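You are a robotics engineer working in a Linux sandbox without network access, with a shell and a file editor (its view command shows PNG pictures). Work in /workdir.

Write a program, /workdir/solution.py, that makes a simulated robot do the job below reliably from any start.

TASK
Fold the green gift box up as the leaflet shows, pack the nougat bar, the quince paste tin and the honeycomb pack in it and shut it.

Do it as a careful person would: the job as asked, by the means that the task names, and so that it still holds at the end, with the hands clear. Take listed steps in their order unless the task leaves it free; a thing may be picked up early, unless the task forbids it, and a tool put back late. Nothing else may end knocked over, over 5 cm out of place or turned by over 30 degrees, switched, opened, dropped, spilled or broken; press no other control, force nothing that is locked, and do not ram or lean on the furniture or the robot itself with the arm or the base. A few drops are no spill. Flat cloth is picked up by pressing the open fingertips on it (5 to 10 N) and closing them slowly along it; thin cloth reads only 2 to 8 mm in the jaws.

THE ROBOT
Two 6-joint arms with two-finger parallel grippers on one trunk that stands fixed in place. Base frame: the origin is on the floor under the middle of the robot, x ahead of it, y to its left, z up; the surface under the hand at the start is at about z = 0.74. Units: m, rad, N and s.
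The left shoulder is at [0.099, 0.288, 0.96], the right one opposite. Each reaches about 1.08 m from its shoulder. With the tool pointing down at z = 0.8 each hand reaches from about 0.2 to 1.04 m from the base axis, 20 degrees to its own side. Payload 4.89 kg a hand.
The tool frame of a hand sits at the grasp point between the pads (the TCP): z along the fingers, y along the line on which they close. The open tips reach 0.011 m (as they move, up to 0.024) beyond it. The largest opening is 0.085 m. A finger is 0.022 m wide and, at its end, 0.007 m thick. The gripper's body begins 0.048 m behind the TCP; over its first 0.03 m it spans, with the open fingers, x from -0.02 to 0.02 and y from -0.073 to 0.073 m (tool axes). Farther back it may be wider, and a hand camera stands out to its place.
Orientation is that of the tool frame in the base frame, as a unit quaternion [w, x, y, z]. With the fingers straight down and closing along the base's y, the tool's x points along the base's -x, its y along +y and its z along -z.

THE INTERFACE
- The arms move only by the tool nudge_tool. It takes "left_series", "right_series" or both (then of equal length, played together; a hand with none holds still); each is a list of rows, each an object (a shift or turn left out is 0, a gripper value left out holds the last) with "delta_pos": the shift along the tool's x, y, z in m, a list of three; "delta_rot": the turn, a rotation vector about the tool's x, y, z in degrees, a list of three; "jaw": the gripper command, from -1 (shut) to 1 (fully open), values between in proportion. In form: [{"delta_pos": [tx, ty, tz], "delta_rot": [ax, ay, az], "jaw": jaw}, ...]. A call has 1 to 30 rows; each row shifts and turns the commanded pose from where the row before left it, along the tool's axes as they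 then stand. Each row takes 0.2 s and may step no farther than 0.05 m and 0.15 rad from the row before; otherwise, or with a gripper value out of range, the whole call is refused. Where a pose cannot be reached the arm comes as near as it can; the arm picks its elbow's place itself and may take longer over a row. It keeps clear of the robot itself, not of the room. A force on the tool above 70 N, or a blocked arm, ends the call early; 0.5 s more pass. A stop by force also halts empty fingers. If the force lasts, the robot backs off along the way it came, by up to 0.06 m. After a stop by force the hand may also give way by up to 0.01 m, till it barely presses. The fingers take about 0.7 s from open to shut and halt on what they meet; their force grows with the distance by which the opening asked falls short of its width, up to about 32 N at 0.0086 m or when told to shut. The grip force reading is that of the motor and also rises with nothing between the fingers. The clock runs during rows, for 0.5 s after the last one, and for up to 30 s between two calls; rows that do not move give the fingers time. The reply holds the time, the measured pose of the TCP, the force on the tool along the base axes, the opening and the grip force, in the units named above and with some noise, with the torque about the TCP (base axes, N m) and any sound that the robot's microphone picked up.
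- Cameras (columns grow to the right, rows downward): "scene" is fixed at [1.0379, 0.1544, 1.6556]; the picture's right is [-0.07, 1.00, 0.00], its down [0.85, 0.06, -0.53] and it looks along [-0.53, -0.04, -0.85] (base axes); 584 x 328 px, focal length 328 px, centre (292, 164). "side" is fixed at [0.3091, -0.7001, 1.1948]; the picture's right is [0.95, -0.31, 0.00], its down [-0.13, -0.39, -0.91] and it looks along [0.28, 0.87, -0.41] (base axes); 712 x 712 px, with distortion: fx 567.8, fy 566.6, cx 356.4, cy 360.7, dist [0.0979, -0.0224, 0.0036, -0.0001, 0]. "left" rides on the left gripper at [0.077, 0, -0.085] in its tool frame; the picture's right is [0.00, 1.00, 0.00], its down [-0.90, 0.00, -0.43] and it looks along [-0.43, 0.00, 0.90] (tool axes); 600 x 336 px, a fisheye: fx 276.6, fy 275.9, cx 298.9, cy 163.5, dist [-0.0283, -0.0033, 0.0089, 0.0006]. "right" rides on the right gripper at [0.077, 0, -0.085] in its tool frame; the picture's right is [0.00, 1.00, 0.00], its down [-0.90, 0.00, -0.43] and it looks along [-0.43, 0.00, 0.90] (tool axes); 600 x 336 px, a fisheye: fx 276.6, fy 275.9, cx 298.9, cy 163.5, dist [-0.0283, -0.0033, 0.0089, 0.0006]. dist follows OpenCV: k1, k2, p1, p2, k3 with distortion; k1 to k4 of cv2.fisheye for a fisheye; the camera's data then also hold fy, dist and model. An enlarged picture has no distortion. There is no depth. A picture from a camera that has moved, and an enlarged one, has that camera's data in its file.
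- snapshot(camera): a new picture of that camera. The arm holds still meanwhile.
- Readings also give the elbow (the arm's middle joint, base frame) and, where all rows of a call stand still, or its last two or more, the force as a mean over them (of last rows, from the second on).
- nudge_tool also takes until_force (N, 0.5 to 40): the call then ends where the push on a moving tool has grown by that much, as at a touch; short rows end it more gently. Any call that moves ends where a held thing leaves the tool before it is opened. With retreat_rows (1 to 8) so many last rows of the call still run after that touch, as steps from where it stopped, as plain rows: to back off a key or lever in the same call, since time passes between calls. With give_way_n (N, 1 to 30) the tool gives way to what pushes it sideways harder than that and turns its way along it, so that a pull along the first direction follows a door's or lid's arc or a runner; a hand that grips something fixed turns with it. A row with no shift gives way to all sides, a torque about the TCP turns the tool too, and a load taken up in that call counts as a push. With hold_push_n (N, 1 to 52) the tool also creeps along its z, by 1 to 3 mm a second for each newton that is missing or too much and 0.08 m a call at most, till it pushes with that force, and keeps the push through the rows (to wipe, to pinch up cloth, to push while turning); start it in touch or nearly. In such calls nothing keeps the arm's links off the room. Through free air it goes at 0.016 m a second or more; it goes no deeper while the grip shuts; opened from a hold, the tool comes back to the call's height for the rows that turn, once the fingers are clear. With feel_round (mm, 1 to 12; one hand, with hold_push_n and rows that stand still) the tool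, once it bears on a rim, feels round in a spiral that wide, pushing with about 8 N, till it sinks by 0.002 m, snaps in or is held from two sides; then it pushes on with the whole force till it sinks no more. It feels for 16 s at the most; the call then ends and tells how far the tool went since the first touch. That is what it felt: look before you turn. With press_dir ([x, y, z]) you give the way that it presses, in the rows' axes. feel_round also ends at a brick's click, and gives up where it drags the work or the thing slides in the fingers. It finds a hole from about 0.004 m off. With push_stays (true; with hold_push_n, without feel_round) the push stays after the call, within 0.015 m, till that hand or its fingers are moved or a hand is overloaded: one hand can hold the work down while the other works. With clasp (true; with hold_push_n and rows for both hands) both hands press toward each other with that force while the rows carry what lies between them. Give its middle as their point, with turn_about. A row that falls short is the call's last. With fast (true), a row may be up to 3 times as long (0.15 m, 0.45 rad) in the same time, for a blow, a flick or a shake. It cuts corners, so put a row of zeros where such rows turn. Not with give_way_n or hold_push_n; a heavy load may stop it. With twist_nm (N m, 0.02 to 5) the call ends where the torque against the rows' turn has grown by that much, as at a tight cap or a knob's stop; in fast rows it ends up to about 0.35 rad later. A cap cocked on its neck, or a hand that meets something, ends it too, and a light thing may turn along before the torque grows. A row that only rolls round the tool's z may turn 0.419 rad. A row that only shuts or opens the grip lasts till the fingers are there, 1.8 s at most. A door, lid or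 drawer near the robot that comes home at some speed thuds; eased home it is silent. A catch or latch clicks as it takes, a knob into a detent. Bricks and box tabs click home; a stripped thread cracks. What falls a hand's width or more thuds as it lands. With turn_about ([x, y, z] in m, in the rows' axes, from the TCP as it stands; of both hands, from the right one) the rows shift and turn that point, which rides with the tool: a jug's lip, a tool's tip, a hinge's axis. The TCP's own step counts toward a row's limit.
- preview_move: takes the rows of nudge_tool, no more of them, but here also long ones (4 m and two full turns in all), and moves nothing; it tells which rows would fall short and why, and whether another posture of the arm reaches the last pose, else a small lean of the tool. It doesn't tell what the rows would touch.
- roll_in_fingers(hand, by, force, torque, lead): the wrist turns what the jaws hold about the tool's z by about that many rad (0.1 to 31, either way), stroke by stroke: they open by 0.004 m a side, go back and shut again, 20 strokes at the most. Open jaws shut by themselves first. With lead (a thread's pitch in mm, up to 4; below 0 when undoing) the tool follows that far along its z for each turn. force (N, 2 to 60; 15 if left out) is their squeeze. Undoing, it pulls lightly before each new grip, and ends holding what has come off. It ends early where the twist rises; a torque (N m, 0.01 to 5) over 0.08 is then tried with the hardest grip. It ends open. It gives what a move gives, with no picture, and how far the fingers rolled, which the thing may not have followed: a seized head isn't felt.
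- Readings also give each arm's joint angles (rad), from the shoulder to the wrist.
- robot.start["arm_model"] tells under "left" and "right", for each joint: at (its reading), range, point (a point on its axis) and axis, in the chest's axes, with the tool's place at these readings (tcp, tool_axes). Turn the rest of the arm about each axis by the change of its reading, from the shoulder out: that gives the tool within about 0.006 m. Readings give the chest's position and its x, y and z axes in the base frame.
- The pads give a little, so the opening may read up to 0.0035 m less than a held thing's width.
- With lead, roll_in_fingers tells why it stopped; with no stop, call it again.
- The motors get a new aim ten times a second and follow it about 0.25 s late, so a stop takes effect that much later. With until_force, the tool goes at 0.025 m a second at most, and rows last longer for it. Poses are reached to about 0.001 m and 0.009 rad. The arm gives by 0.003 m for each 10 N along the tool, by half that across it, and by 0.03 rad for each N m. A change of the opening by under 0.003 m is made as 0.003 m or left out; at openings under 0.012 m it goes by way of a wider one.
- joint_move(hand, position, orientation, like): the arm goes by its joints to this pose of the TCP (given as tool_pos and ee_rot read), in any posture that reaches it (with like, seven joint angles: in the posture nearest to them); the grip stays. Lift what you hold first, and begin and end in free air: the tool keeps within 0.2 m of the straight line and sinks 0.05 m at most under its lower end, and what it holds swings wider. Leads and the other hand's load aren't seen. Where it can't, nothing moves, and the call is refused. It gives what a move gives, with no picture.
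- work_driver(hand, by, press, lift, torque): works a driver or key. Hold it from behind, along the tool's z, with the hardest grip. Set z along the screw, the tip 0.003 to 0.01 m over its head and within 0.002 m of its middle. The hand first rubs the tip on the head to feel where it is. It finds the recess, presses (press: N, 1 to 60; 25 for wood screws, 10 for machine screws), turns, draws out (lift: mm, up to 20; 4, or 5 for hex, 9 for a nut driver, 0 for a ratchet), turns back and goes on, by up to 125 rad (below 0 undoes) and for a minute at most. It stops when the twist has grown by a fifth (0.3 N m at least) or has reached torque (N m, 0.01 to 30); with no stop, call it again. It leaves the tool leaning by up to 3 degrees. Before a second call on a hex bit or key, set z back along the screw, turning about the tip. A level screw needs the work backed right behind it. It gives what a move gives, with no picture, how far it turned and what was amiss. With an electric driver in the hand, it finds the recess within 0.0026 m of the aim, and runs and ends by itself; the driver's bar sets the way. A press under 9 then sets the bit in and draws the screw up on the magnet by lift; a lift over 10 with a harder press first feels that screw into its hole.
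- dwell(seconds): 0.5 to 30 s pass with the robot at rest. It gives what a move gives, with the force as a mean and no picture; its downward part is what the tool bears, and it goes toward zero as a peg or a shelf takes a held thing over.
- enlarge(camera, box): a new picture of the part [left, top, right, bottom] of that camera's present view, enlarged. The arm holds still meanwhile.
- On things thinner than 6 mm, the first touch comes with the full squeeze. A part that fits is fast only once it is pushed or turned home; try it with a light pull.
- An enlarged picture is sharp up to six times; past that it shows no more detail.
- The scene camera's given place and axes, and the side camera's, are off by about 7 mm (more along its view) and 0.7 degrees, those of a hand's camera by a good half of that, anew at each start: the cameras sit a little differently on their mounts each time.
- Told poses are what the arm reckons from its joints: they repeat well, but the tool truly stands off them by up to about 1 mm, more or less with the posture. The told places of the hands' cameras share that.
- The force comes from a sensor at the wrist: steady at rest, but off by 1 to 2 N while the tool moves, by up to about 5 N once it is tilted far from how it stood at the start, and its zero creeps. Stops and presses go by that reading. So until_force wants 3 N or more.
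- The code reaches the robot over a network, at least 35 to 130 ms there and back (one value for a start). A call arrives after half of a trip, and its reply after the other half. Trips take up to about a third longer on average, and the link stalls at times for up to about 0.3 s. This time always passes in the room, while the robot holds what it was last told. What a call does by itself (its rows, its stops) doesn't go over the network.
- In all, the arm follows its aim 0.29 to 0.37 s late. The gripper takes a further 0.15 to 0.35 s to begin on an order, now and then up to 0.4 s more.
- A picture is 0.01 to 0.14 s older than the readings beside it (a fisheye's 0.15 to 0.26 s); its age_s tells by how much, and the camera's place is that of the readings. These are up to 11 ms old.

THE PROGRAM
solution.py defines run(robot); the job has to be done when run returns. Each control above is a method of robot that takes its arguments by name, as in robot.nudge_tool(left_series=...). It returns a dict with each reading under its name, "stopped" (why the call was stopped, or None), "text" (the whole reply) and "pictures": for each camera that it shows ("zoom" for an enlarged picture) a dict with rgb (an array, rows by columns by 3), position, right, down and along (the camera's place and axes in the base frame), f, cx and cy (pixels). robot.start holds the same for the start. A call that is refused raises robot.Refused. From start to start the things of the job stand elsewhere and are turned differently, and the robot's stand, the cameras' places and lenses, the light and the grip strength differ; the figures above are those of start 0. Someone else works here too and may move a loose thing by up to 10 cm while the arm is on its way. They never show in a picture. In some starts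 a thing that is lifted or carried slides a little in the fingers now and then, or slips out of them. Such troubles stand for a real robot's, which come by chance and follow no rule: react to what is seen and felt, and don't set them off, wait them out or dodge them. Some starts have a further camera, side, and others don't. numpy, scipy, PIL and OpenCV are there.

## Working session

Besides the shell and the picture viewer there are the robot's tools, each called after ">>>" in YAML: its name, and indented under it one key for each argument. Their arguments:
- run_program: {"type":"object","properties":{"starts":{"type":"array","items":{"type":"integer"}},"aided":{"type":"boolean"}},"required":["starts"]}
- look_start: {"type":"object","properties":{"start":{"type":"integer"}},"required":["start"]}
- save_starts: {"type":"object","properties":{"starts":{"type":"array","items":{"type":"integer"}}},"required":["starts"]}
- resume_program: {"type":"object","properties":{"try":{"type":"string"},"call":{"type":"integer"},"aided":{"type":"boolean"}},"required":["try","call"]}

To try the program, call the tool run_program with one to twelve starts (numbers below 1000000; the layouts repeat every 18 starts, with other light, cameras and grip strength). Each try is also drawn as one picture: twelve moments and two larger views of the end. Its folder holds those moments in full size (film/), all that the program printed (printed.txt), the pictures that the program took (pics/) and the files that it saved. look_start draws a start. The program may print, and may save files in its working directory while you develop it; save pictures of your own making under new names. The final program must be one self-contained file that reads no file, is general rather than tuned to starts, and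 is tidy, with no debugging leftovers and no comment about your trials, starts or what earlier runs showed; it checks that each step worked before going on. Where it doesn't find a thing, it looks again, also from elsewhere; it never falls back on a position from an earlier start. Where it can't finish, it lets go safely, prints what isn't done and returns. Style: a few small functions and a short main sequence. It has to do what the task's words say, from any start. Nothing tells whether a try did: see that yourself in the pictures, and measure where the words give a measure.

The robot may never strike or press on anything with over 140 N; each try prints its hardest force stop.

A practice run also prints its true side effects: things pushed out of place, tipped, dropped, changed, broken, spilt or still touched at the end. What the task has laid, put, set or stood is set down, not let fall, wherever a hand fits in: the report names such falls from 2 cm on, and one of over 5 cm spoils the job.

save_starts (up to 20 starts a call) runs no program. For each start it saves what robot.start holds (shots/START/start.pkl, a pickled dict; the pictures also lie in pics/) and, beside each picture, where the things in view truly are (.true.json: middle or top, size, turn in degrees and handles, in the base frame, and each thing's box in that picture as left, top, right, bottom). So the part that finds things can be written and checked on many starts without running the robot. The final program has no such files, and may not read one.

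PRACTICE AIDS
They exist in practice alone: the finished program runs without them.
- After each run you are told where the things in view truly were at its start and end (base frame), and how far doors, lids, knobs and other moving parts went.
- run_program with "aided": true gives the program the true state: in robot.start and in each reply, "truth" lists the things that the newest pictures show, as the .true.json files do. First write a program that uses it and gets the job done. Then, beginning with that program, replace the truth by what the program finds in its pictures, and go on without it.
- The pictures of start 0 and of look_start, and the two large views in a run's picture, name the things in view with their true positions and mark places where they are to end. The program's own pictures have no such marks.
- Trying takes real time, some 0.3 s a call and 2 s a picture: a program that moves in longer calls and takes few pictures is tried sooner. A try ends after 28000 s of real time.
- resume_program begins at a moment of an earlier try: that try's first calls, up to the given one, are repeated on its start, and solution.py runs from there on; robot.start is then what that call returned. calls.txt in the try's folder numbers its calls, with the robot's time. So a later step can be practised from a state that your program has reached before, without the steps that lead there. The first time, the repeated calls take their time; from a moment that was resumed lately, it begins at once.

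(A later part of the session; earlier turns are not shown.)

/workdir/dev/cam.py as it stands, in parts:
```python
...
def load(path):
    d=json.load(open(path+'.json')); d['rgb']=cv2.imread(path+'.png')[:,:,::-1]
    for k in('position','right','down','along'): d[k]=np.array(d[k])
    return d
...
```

```bash
cd /workdir; ls pics start0/pics; cat shots/0/pics/*scene*.true.json | head -c 6000
```

```text
pics:
all_scene.png
close.png
leaf.png
o_003_zoom.png
o_005_zoom.png
o_008_zoom.png
o_010_zoom.png
o_012_zoom.png
orth.png
sheet.png
sheet2.png

start0/pics:
000_left.json
000_left.png
000_right.json
000_right.png
000_scene.json
000_scene.png
000_side.json
000_side.png
{"time_s": 0.0, "things": [{"name": "green gift box", "centre": [0.45, 0.082, 0.741], "size": [0.216, 0.133, 0.003], "yaw": -84.0, "tilt": 0, "foot_top_z": [0.74, 0.743], "box": [250, 138, 318, 174]}, {"name": "nougat bar", "centre": [0.539, -0.22, 0.749], "size": [0.15, 0.052, 0.018], "yaw": 166.0, "tilt": 0, "foot_top_z": [0.74, 0.758], "box": [166, 150, 204, 196]}, {"name": "green gift box inside", "top": [0.454, 0.083, 0.743], "size": [0.172, 0.106], "yaw": -84.0}, {"name": "quince paste tin", "centre": [0.46, 0.486, 0.749], "size": [0.095, 0.055, 0.018], "yaw": -146.0, "tilt": 0, "foot_top_z": [0.74, 0.758], "box": [393, 149, 426, 180]}, {"name": "honeycomb pack", "centre": [0.398, 0.383, 0.749], "size": [0.085, 0.055, 0.018], "yaw": -177.0, "tilt": 0, "foot_top_z": [0.74, 0.758], "box": [365, 134, 386, 159]}, {"name": "green gift box right back ear", "centre": [0.561, -0.042, 0.741], "handles": [[0.56, -0.067, 0.741]], "moves": "turns", "axis": [-0.99, -0.1, 0.0], "pivot": [0.56, -0.012, 0.741], "now": 0.0, "shut_open": [90.0, 0.0], "box": [230, 175, 251, 192]}, {"name": "green gift box right outer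 wall", "centre": [0.465, -0.058, 0.741], "moves": "turns", "axis": [-0.99, -0.1, 0.0], "pivot": [0.461, -0.026, 0.741], "now": 0.0, "shut_open": [90.0, 0.0], "box": [229, 139, 251, 175]}, {"name": "green gift box right wall top", "centre": [0.468, -0.094, 0.741], "moves": "turns", "axis": [-0.99, -0.1, 0.0], "pivot": [0.468, -0.09, 0.741], "now": 0.0, "shut_open": [90.0, 0.0], "box": [227, 141, 232, 174]}, {"name": "green gift box right lid wing", "centre": [0.66, -0.018, 0.741], "handles": [[0.676, -0.04, 0.741]], "moves": "turns", "axis": [-0.99, -0.1, 0.0], "pivot": [0.654, 0.006, 0.741], "now": 0.0, "shut_open": [90.0, 0.0], "box": [232, 193, 253, 231]}, {"name": "green gift box right inner wall", "centre": [0.472, -0.129, 0.741], "handles": [[0.474, -0.153, 0.741]], "moves": "turns", "axis": [-0.99, -0.1, 0.0], "pivot": [0.469, -0.097, 0.741], "now": 0.0, "shut_open": [90.0, 0.0], "box": [207, 141, 230, 174]}, {"name": "green gift box back wall", "centre": [0.549, 0.092, 0.741], "moves": "turns", "axis": [0.1, -0.99, 0.0], "pivot": [0.517, 0.089, 0.741], "now": -0.0, "shut_open": [90.0, 0.0], "box": [250, 172, 319, 193]}, {"name": "green gift box lid", "centre": [0.646, 0.102, 0.741], "moves": "turns", "axis": [0.1, -0.99, 0.0], "pivot": [0.581, 0.096, 0.741], "now": -0.0, "shut_open": [90.0, 0.0], "box": [251, 190, 319, 233]}, {"name": "green gift box right front ear", "centre": [0.367, -0.062, 0.741], "handles": [[0.373, -0.086, 0.741]], "moves": "turns", "axis": [-0.99, -0.1, 0.0], "pivot": [0.362, -0.032, 0.741], "now": -0.0, "shut_open": [90.0, 0.0], "box": [234, 125, 253, 140]}, {"name": "green gift box left lid wing", "centre": [0.635, 0.223, 0.741], "handles": [[0.647, 0.248, 0.741]], "moves": "turns", "axis": [0.99, 0.1, 0.0], "pivot": [0.634, 0.199, 0.741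], "now": 0.0, "shut_open": [90.0, 0.0], "box": [316, 191, 337, 229]}, {"name": "green gift box left back ear", "centre": [0.534, 0.226, 0.741], "handles": [[0.527, 0.25, 0.741]], "moves": "turns", "axis": [0.99, 0.1, 0.0], "pivot": [0.539, 0.197, 0.741], "now": 0.0, "shut_open": [90.0, 0.0], "box": [317, 172, 338, 190]}, {"name": "green gift box left inner wall", "centre": [0.429, 0.293, 0.741], "handles": [[0.426, 0.317, 0.741]], "moves": "turns", "axis": [0.99, 0.1, 0.0], "pivot": [0.432, 0.261, 0.741], "now": 0.0, "shut_open": [90.0, 0.0], "box": [337, 138, 360, 171]}]}
```

View /workdir/pics/leaf.png

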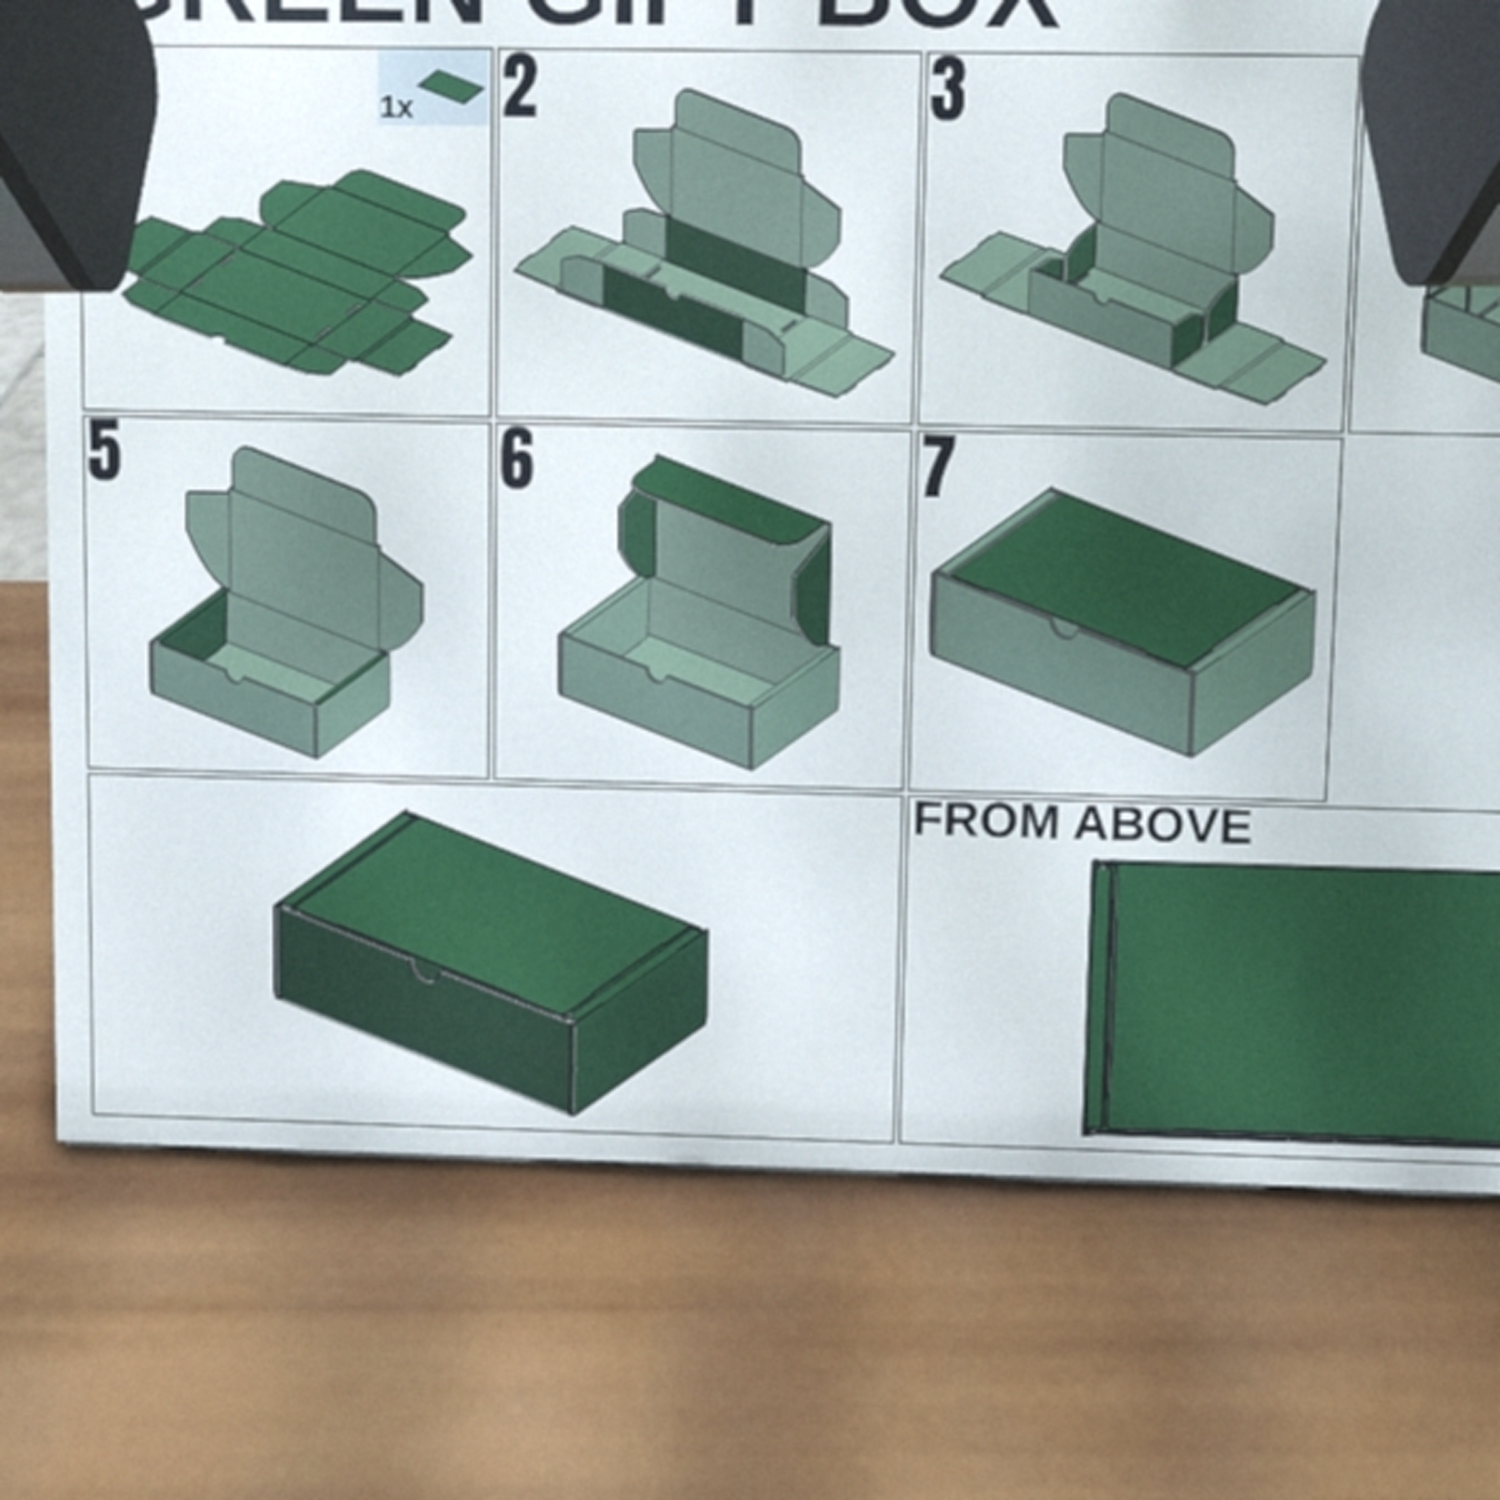

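View /workdir/start0/pics/000_side.png

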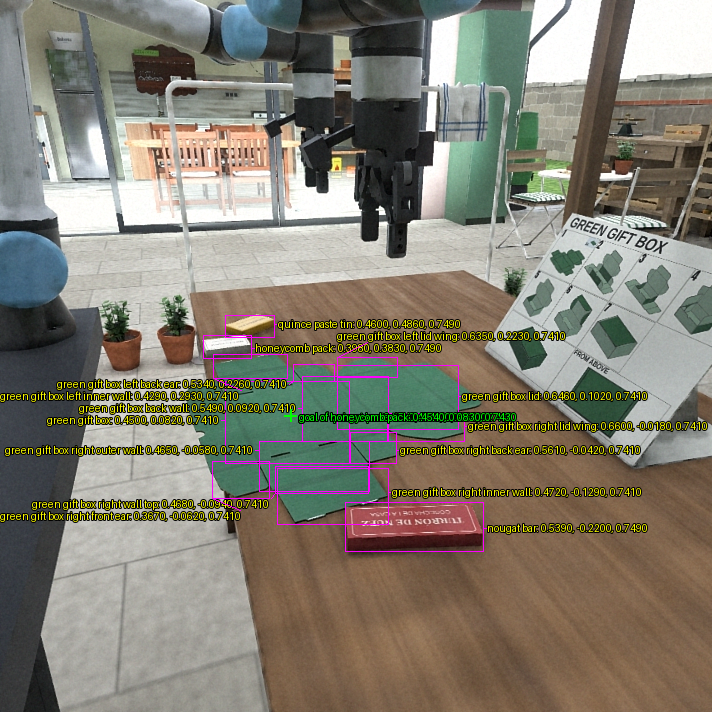

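View /workdir/pics/orth.png

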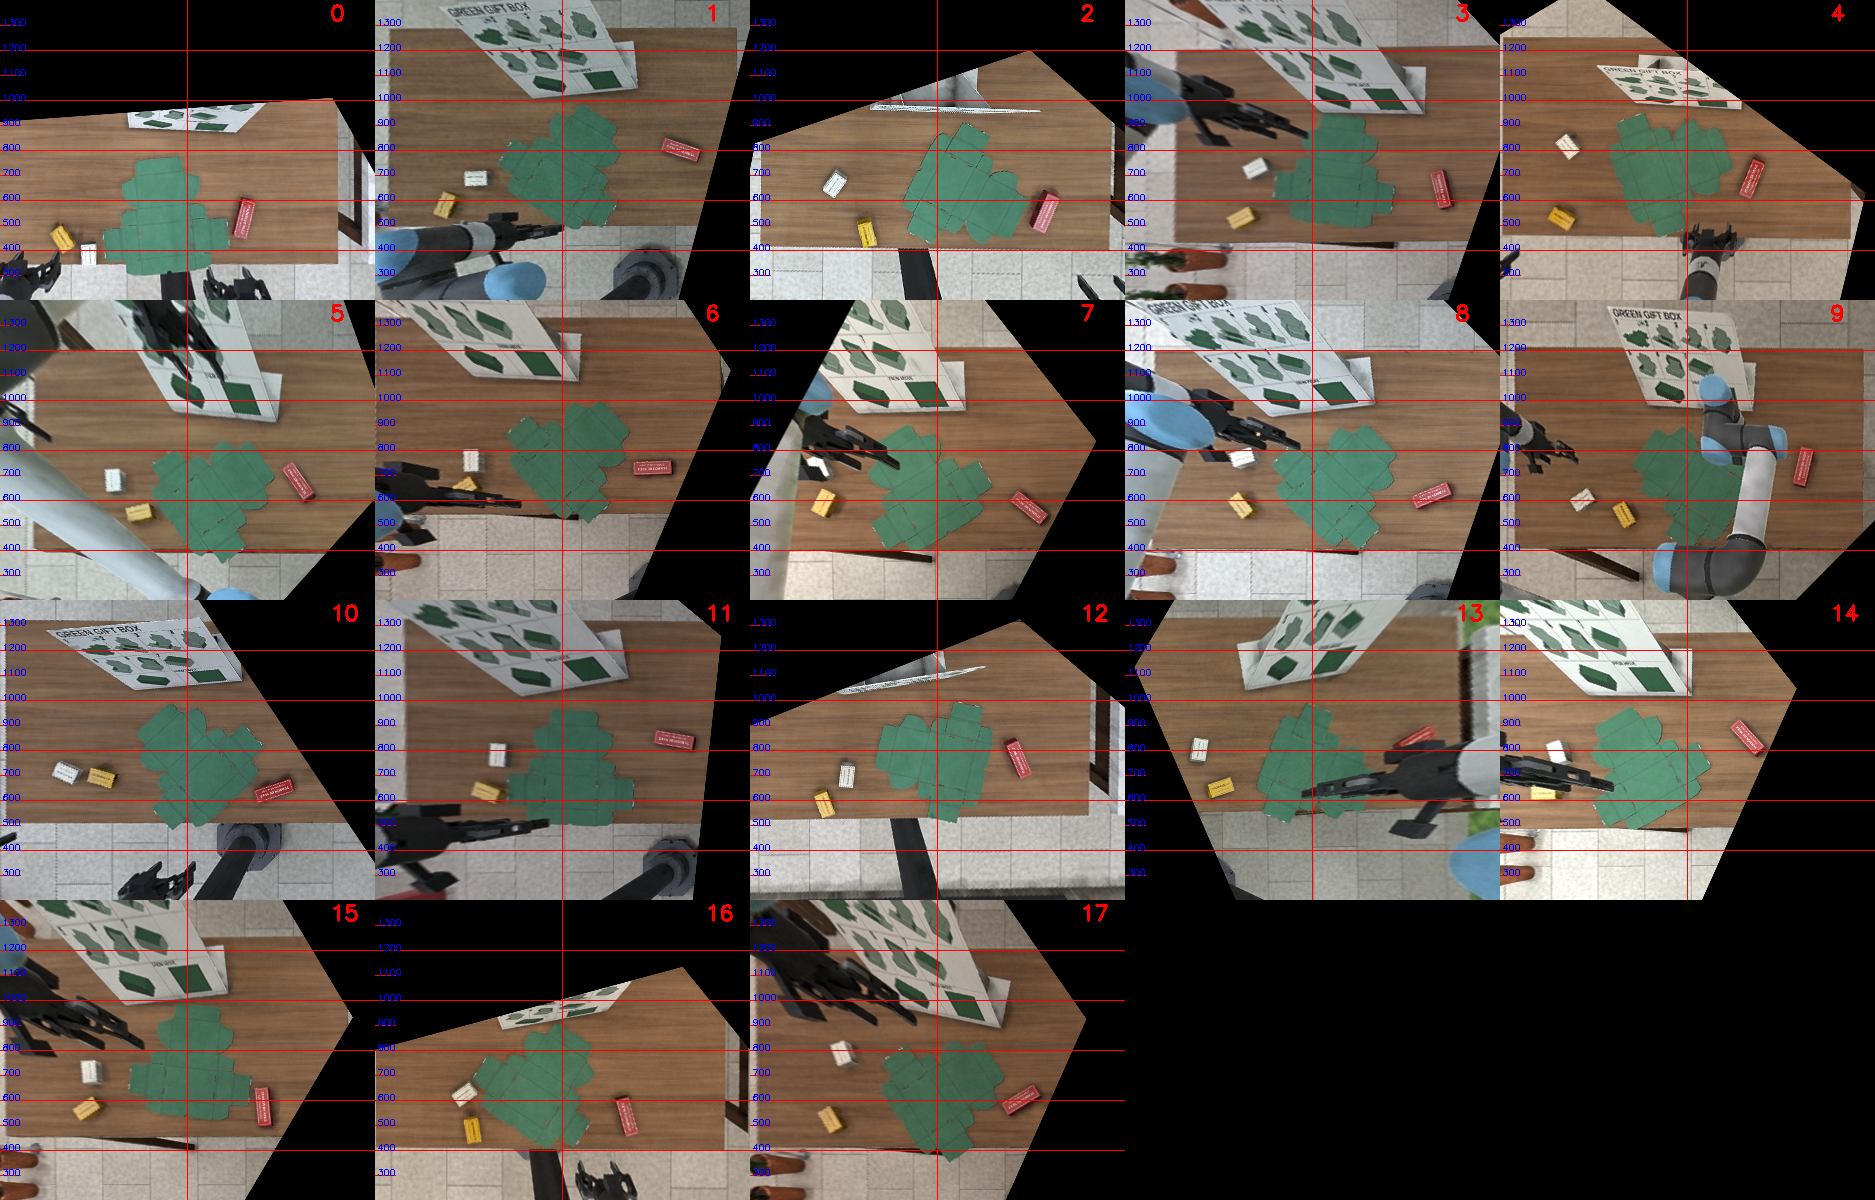

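```bash
cd /workdir; python3 -c "
import pickle,numpy as np,json
np.set_printoptions(precision=4,suppress=True)
for s in (0,6):
    d=pickle.load(open(f'shots/{s}/start.pkl','rb'))
    print([k for k in d])
    for h in ('left','right'):
        m=d['arm_model'][h]; print(h,json.dumps(m)[:1200])
    print(d['chest position'],d['chest axes'],d['left_tool_pos'],d['right_tool_pos'])
for s in range(18):
    d=pickle.load(open(f'shots/{s}/start.pkl','rb'))
    print(s,d['chest position'],d['left_tool_pos'],d['left_ee_rot'],d['right_tool_pos'],d['right_ee_rot'],d['left_joint angles'][-1],d['right_joint angles'][-1], list(d['pictures']))
"
cat dev/cam.py; python3 -c "
import mujoco; print(mujoco.mj_multiRay.__doc__)"; tail -5 runs/006_start0/printed.txt | cut -c1-400; ls runs/006_start0
```

```text
['stopped', 'text', 't', 'left_tool_pos', 'left_ee_rot', 'left_force', 'left_torque', 'left_width', 'left_gripper_force', 'left_joint angles', 'left_elbow', 'right_tool_pos', 'right_ee_rot', 'right_force', 'right_torque', 'right_width', 'right_gripper_force', 'right_joint angles', 'right_elbow', 'chest position', 'chest axes', 'pictures', 'arm_model']
left {"at": [-0.28449, 0.10943, 0.0, 1.69803, 1.80938, 1.57045, -0.28519], "range": [[-2.96706, 2.96706], [-1.65806, 1.95477], [0.0, 0.0], [0.03491, 2.86234], [-1.15192, 4.76475], [-2.96706, 2.96706], [-3.05433, 3.05433]], "point": [[0.06, 0.42, 0.0], [0.0987, 0.2875, 0.0], [0.0987, 0.2875, 0.0], [0.1065, 0.4263, 0.4225], [0.4723, 0.5332, 0.3306], [0.5079, 0.4113, 0.3306], [0.6041, 0.4394, 0.2307]], "axis": [[0.0, 0.0, -1.0], [-0.2806, 0.9598, 0.0], [0.0, 0.0, 0.0], [-0.2806, 0.9598, 0.0], [0.2806, -0.9598, 0.0], [0.9598, 0.2806, 0.0019], [-0.0019, -0.0002, 1.0]], "slides": [false, false, false, false, false, false, false], "tcp": [0.6043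, 0.4394, 0.0887], "tool_axes": [[-1.0, 0.0007, -0.0019], [0.0007, 1.0, 0.0003], [0.0019, 0.0002, -1.0]]}
right {"at": [0.41609, 0.28676, 0.0, 1.49453, 1.77814, 1.57062, 0.41591], "range": [[-2.96706, 2.96706], [-1.65806, 1.95477], [0.0, 0.0], [0.03491, 2.86234], [-1.15192, 4.76475], [-2.96706, 2.96706], [-3.05433, 3.05433]], "point": [[0.06, -0.42, 0.0], [0.0042, -0.2938, 0.0], [0.0042, -0.2938, 0.0], [0.1671, -0.365, 0.4076], [0.5178, -0.2101, 0.3257], [0.4665, -0.0939, 0.3257], [0.5576, -0.0536, 0.2254]], "axis": [[0.0, 0.0, 1.0], [-0.4041, 0.9147, 0.0], [0.0, 0.0, 0.0], [-0.4041, 0.9147, 0.0], [0.4041, -0.9147, 0.0], [-0.9147, -0.4041, 0.0031], [-0.0029, -0.0012, -1.0]], "slides": [false, false, false, false, false, false, false], "tcp": [0.5572, -0.0538, 0.0834], "tool_axes": [[-1.0, -0.0002, 0.0029], [-0.0002, 1.0, -0.0012], [-0.0029, -0.0012, -1.0]]}
[-0.0, -0.0, 0.9599] [[1.0, -0.0002, 0.0], [0.0002, 1.0, 0.0], [0.0, 0.0, 1.0]] [0.6042, 0.4392, 1.0486] [0.5571, -0.0539, 1.0434]
['stopped', 'text', 't', 'left_tool_pos', 'left_ee_rot', 'left_force', 'left_torque', 'left_width', 'left_gripper_force', 'left_joint angles', 'left_elbow', 'right_tool_pos', 'right_ee_rot', 'right_force', 'right_torque', 'right_width', 'right_gripper_force', 'right_joint angles', 'right_elbow', 'chest position', 'chest axes', 'pictures', 'arm_model']
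left {"at": [0.13579, -0.01868, 0.0, 1.775, 1.75598, 1.5708, 0.13648], "range": [[-2.96706, 2.96706], [-1.65806, 1.95477], [0.0, 0.0], [0.03491, 2.86234], [-1.15192, 4.76475], [-2.96706, 2.96706], [-3.05433, 3.05433]], "point": [[0.06, 0.42, 0.0], [0.0413, 0.2833, 0.0], [0.0413, 0.2833, 0.0], [0.0512, 0.4141, 0.4249], [0.4329, 0.362, 0.3526], [0.4157, 0.2361, 0.3526], [0.5148, 0.2226, 0.2526]], "axis": [[0.0, 0.0, -1.0], [0.1354, 0.9908, 0.0], [0.0, 0.0, 0.0], [0.1354, 0.9908, 0.0], [-0.1354, -0.9908, 0.0], [0.9908, -0.1354, -0.0002], [0.0002, -0.0001, 1.0]], "slides": [false, false, false, false, false, false, false], "tcp": [0.5147, 0.2226, 0.1106], "tool_axes": [[-1.0, -0.0006, 0.0002], [-0.0006, 1.0, 0.0001], [-0.0002, 0.0001, -1.0]]}
right {"at": [0.27402, 0.159, 0.0, 1.74533, 1.90398, 1.57097, 0.27437], "range": [[-2.96706, 2.96706], [-1.65806, 1.95477], [0.0, 0.0], [0.03491, 2.86234], [-1.15192, 4.76475], [-2.96706, 2.96706], [-3.05433, 3.05433]], "point": [[0.06, -0.42, 0.0], [0.0227, -0.2871, 0.0], [0.0227, -0.2871, 0.0], [0.1229, -0.3951, 0.4196], [0.4795, -0.2948, 0.2913], [0.4451, -0.1726, 0.2913], [0.5413, -0.1455, 0.1912]], "axis": [[0.0, 0.0, 1.0], [-0.2706, 0.9627, 0.0], [0.0, 0.0, 0.0], [-0.2706, 0.9627, 0.0], [0.2706, -0.9627, 0.0], [-0.9627, -0.2706, 0.0004], [-0.0003, -0.0003, -1.0]], "slides": [false, false, false, false, false, false, false], "tcp": [0.5413, -0.1456, 0.0492], "tool_axes": [[-1.0, 0.0003, 0.0003], [0.0003, 1.0, -0.0003], [-0.0003, -0.0003, -1.0]]}
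[-0.0, -0.0001, 0.96] [[1.0, -0.0002, 0.0], [0.0002, 1.0, 0.0], [0.0, 0.0, 1.0]] [0.5147, 0.2226, 1.0705] [0.5411, -0.1456, 1.0092]
0 [-0.0, -0.0, 0.9599] [0.6042, 0.4392, 1.0486] [0.001, 0.001, 1.0, 0.0] [0.5571, -0.0539, 1.0434] [-0.002, 0.0, 1.0, -0.001] -0.284 0.415 ['scene', 'right', 'left', 'side']
1 [-0.0001, 0.0002, 0.9599] [0.6578, 0.3614, 1.073] [0.0, 0.0, 1.0, 0.0] [0.5345, -0.1694, 1.005] [0.001, 0.0, 1.0, 0.0] -0.127 0.234 ['scene', 'right', 'left', 'side']
2 [0.0001, -0.0, 0.9598] [0.6737, 0.2775, 1.0744] [0.0, 0.0, 1.0, 0.0] [0.6775, -0.3057, 1.0181] [0.0, 0.0, 1.0, 0.0] 0.012 -0.031 ['scene', 'right', 'left', 'side']
3 [-0.0, 0.0001, 0.9599] [0.6157, 0.285, 1.0278] [0.0, 0.0, 1.0, 0.001] [0.7237, -0.2837, 0.9892] [0.0, 0.001, 1.0, 0.0] 0.002 0.005 ['scene', 'right', 'left', 'side']
4 [-0.0001, -0.0001, 0.9599] [0.6409, 0.4214, 1.0661] [0.0, 0.0, 1.0, 0.0] [0.6556, -0.136, 0.9768] [0.0, 0.0, 1.0, 0.0] -0.236 0.241 ['scene', 'right', 'left', 'side']
5 [-0.0001, -0.0, 0.96] [0.5605, 0.1952, 0.9799] [0.0, 0.0, 1.0, 0.0] [0.722, -0.3084, 0.9869] [0.0, 0.0, 1.0, 0.0] 0.175 -0.035 ['scene', 'right', 'left', 'side']
6 [-0.0, -0.0001, 0.96] [0.5147, 0.2226, 1.0705] [0.0, 0.0, 1.0, 0.0] [0.5411, -0.1456, 1.0092] [0.0, 0.0, 1.0, 0.0] 0.136 0.274 ['scene', 'right', 'left', 'side']
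7 [0.0001, -0.0, 0.9601] [0.5348, 0.3041, 1.0391] [-0.001, 0.0, 1.0, 0.0] [0.543, -0.138, 1.0455] [0.001, 0.0, 1.0, 0.0] -0.038 0.288 ['scene', 'right', 'left', 'side']
8 [-0.0001, -0.0002, 0.96] [0.6374, 0.2922, 0.9779] [0.0, 0.0, 1.0, 0.0] [0.6453, -0.2798, 1.0506] [0.0, 0.0, 1.0, 0.0] -0.01 0.012 ['scene', 'right', 'left', 'side']
9 [0.0, -0.0, 0.96] [0.5905, 0.2884, 1.0291] [0.0, 0.0, 1.0, 0.0] [0.6191, -0.3243, 1.0302] [0.0, 0.0, 1.0, 0.0] -0.003 -0.068 ['scene', 'right', 'left', 'side']
10 [-0.0002, -0.0001, 0.9601] [0.6262, 0.311, 1.0351] [0.0, 0.0, 1.0, 0.0] [0.539, -0.1559, 1.0227] [0.0, 0.001, 1.0, -0.001] -0.045 0.258 ['scene', 'right', 'left', 'side']
11 [-0.0001, 0.0, 0.96] [0.6297, 0.2365, 0.9775] [0.0, 0.0, 1.0, 0.0] [0.5593, -0.275, 1.0267] [0.0, 0.001, 1.0, 0.0] 0.086 0.023 ['scene', 'right', 'left', 'side']
12 [-0.0, 0.0, 0.96] [0.6547, 0.3595, 1.0726] [0.0, 0.0, 1.0, 0.0] [0.6105, -0.2638, 1.0525] [0.0, 0.0, 1.0, 0.0] -0.126 0.04 ['scene', 'right', 'left', 'side']
13 [0.0, -0.0001, 0.9599] [0.5555, 0.3104, 1.0322] [0.0, 0.0, 1.0, 0.0] [0.5464, -0.1271, 1.044] [0.001, 0.001, 1.0, 0.0] -0.051 0.305 ['scene', 'right', 'left', 'side']
14 [0.0002, -0.0001, 0.96] [0.5538, 0.3986, 1.0589] [0.0, 0.0, 1.0, 0.0] [0.5522, -0.0955, 1.0673] [0.0, 0.0, 1.0, 0.0] -0.232 0.354 ['scene', 'right', 'left', 'side']
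15 [-0.0, -0.0002, 0.96] [0.5937, 0.3664, 1.0793] [-0.002, 0.0, 1.0, -0.001] [0.589, -0.1643, 1.0602] [0.0, 0.0, 1.0, 0.001] -0.154 0.22 ['scene', 'right', 'left', 'side']
16 [0.0, 0.0001, 0.9601] [0.4587, 0.3769, 1.0321] [0.0, 0.001, 1.0, 0.0] [0.5595, -0.0396, 1.0032] [0.001, 0.0, 1.0, 0.0] -0.232 0.436 ['scene', 'right', 'left', 'side']
17 [-0.0001, -0.0001, 0.96] [0.6355, 0.4779, 1.0203] [0.0, 0.002, 1.0, 0.001] [0.6436, -0.2076, 1.0288] [0.0, 0.0, 1.0, 0.0] -0.337 0.131 ['scene', 'right', 'left', 'side']
import numpy as np, cv2, json
def load(path):
    d=json.load(open(path+'.json')); d['rgb']=cv2.imread(path+'.png')[:,:,::-1]
    for k in('position','right','down','along'): d[k]=np.array(d[k])
    return d
def project(pic,P):
    Q=(np.asarray(P,float)-pic['position'])@np.column_stack([pic['right'],pic['down'],pic['along']])
    x,y,z=Q[...,0],Q[...,1],Q[...,2]
    m=pic.get('model'); k=pic.get('dist')
    if m=='fisheye':
        r=np.hypot(x,y)+1e-12; t=np.arctan2(r,z); t2=t*t
        d=t*(1+t2*(k[0]+t2*(k[1]+t2*(k[2]+t2*k[3]))))/r; u,v=x*d,y*d; bad=t>1.3
    else:
        bad=z<0.01; z=np.maximum(z,0.01); u,v=x/z,y/z
        if m=='radial':
            r2=u*u+v*v; bad=bad|(r2>1.5); d=1+r2*(k[0]+r2*(k[1]+r2*k[4]))
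            u,v=u*d+2*k[2]*u*v+k[3]*(r2+2*u*u),v*d+k[2]*(r2+2*v*v)+2*k[3]*u*v
    out=np.stack([pic['cx']+pic['f']*u,pic['cy']+pic.get('fy',pic['f'])*v],-1)
    out[bad]=-1e4
    return out
mj_multiRay(m: mujoco._structs.MjModel, d: mujoco._structs.MjData, pnt: typing.Annotated[numpy.typing.NDArray[numpy.float64], "[3, 1]"], vec: typing.Annotated[numpy.typing.NDArray[numpy.float64], "[m, 1]"], geomgroup: typing.Annotated[numpy.typing.NDArray[numpy.uint8], "[6, 1]"] | None, flg_static: bool, bodyexclude: typing.SupportsInt | typing.SupportsIndex, geomid: typing.Annotated[numpy.typing.NDArray[numpy.int32], "[m, 1]", "flags.writeable"], dist: typing.Annotated[numpy.typing.NDArray[numpy.float64], "[m, 1]", "flags.writeable"], normal: typing.Annotated[numpy.typing.NDArray[numpy.float64], "[m, 1]", "flags.writeable"] | None, nray: typing.SupportsInt | typing.SupportsIndex, cutoff: typing.SupportsFloat | typing.SupportsIndex) -> None

Intersect multiple rays emanating from a single point, compute normals if given. Similar semantics to mj_ray, but vec, normal and dist are arrays. Geoms further than cutoff are ignored.

cmd 90 Fn -0.48 Fr -1.08 | FW=84 | box [0.455, 0.082, 0.741] -84.0 0 n 16
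cmd 80 Fn 0.08 Fr -0.50 | FW=76 | box [0.455, 0.082, 0.741] -84.0 0 n 16
wait | FW=76 | box [0.455, 0.082, 0.741] -84.0 0 n 16
wait | FW=76 | box [0.455, 0.082, 0.741] -84.0 0 n 16
wait | FW=76 | box [0.455, 0.082, 0.741] -84.0 0 n 16
calls.txt
film
film.png
pics
printed.txt
solution.py
```

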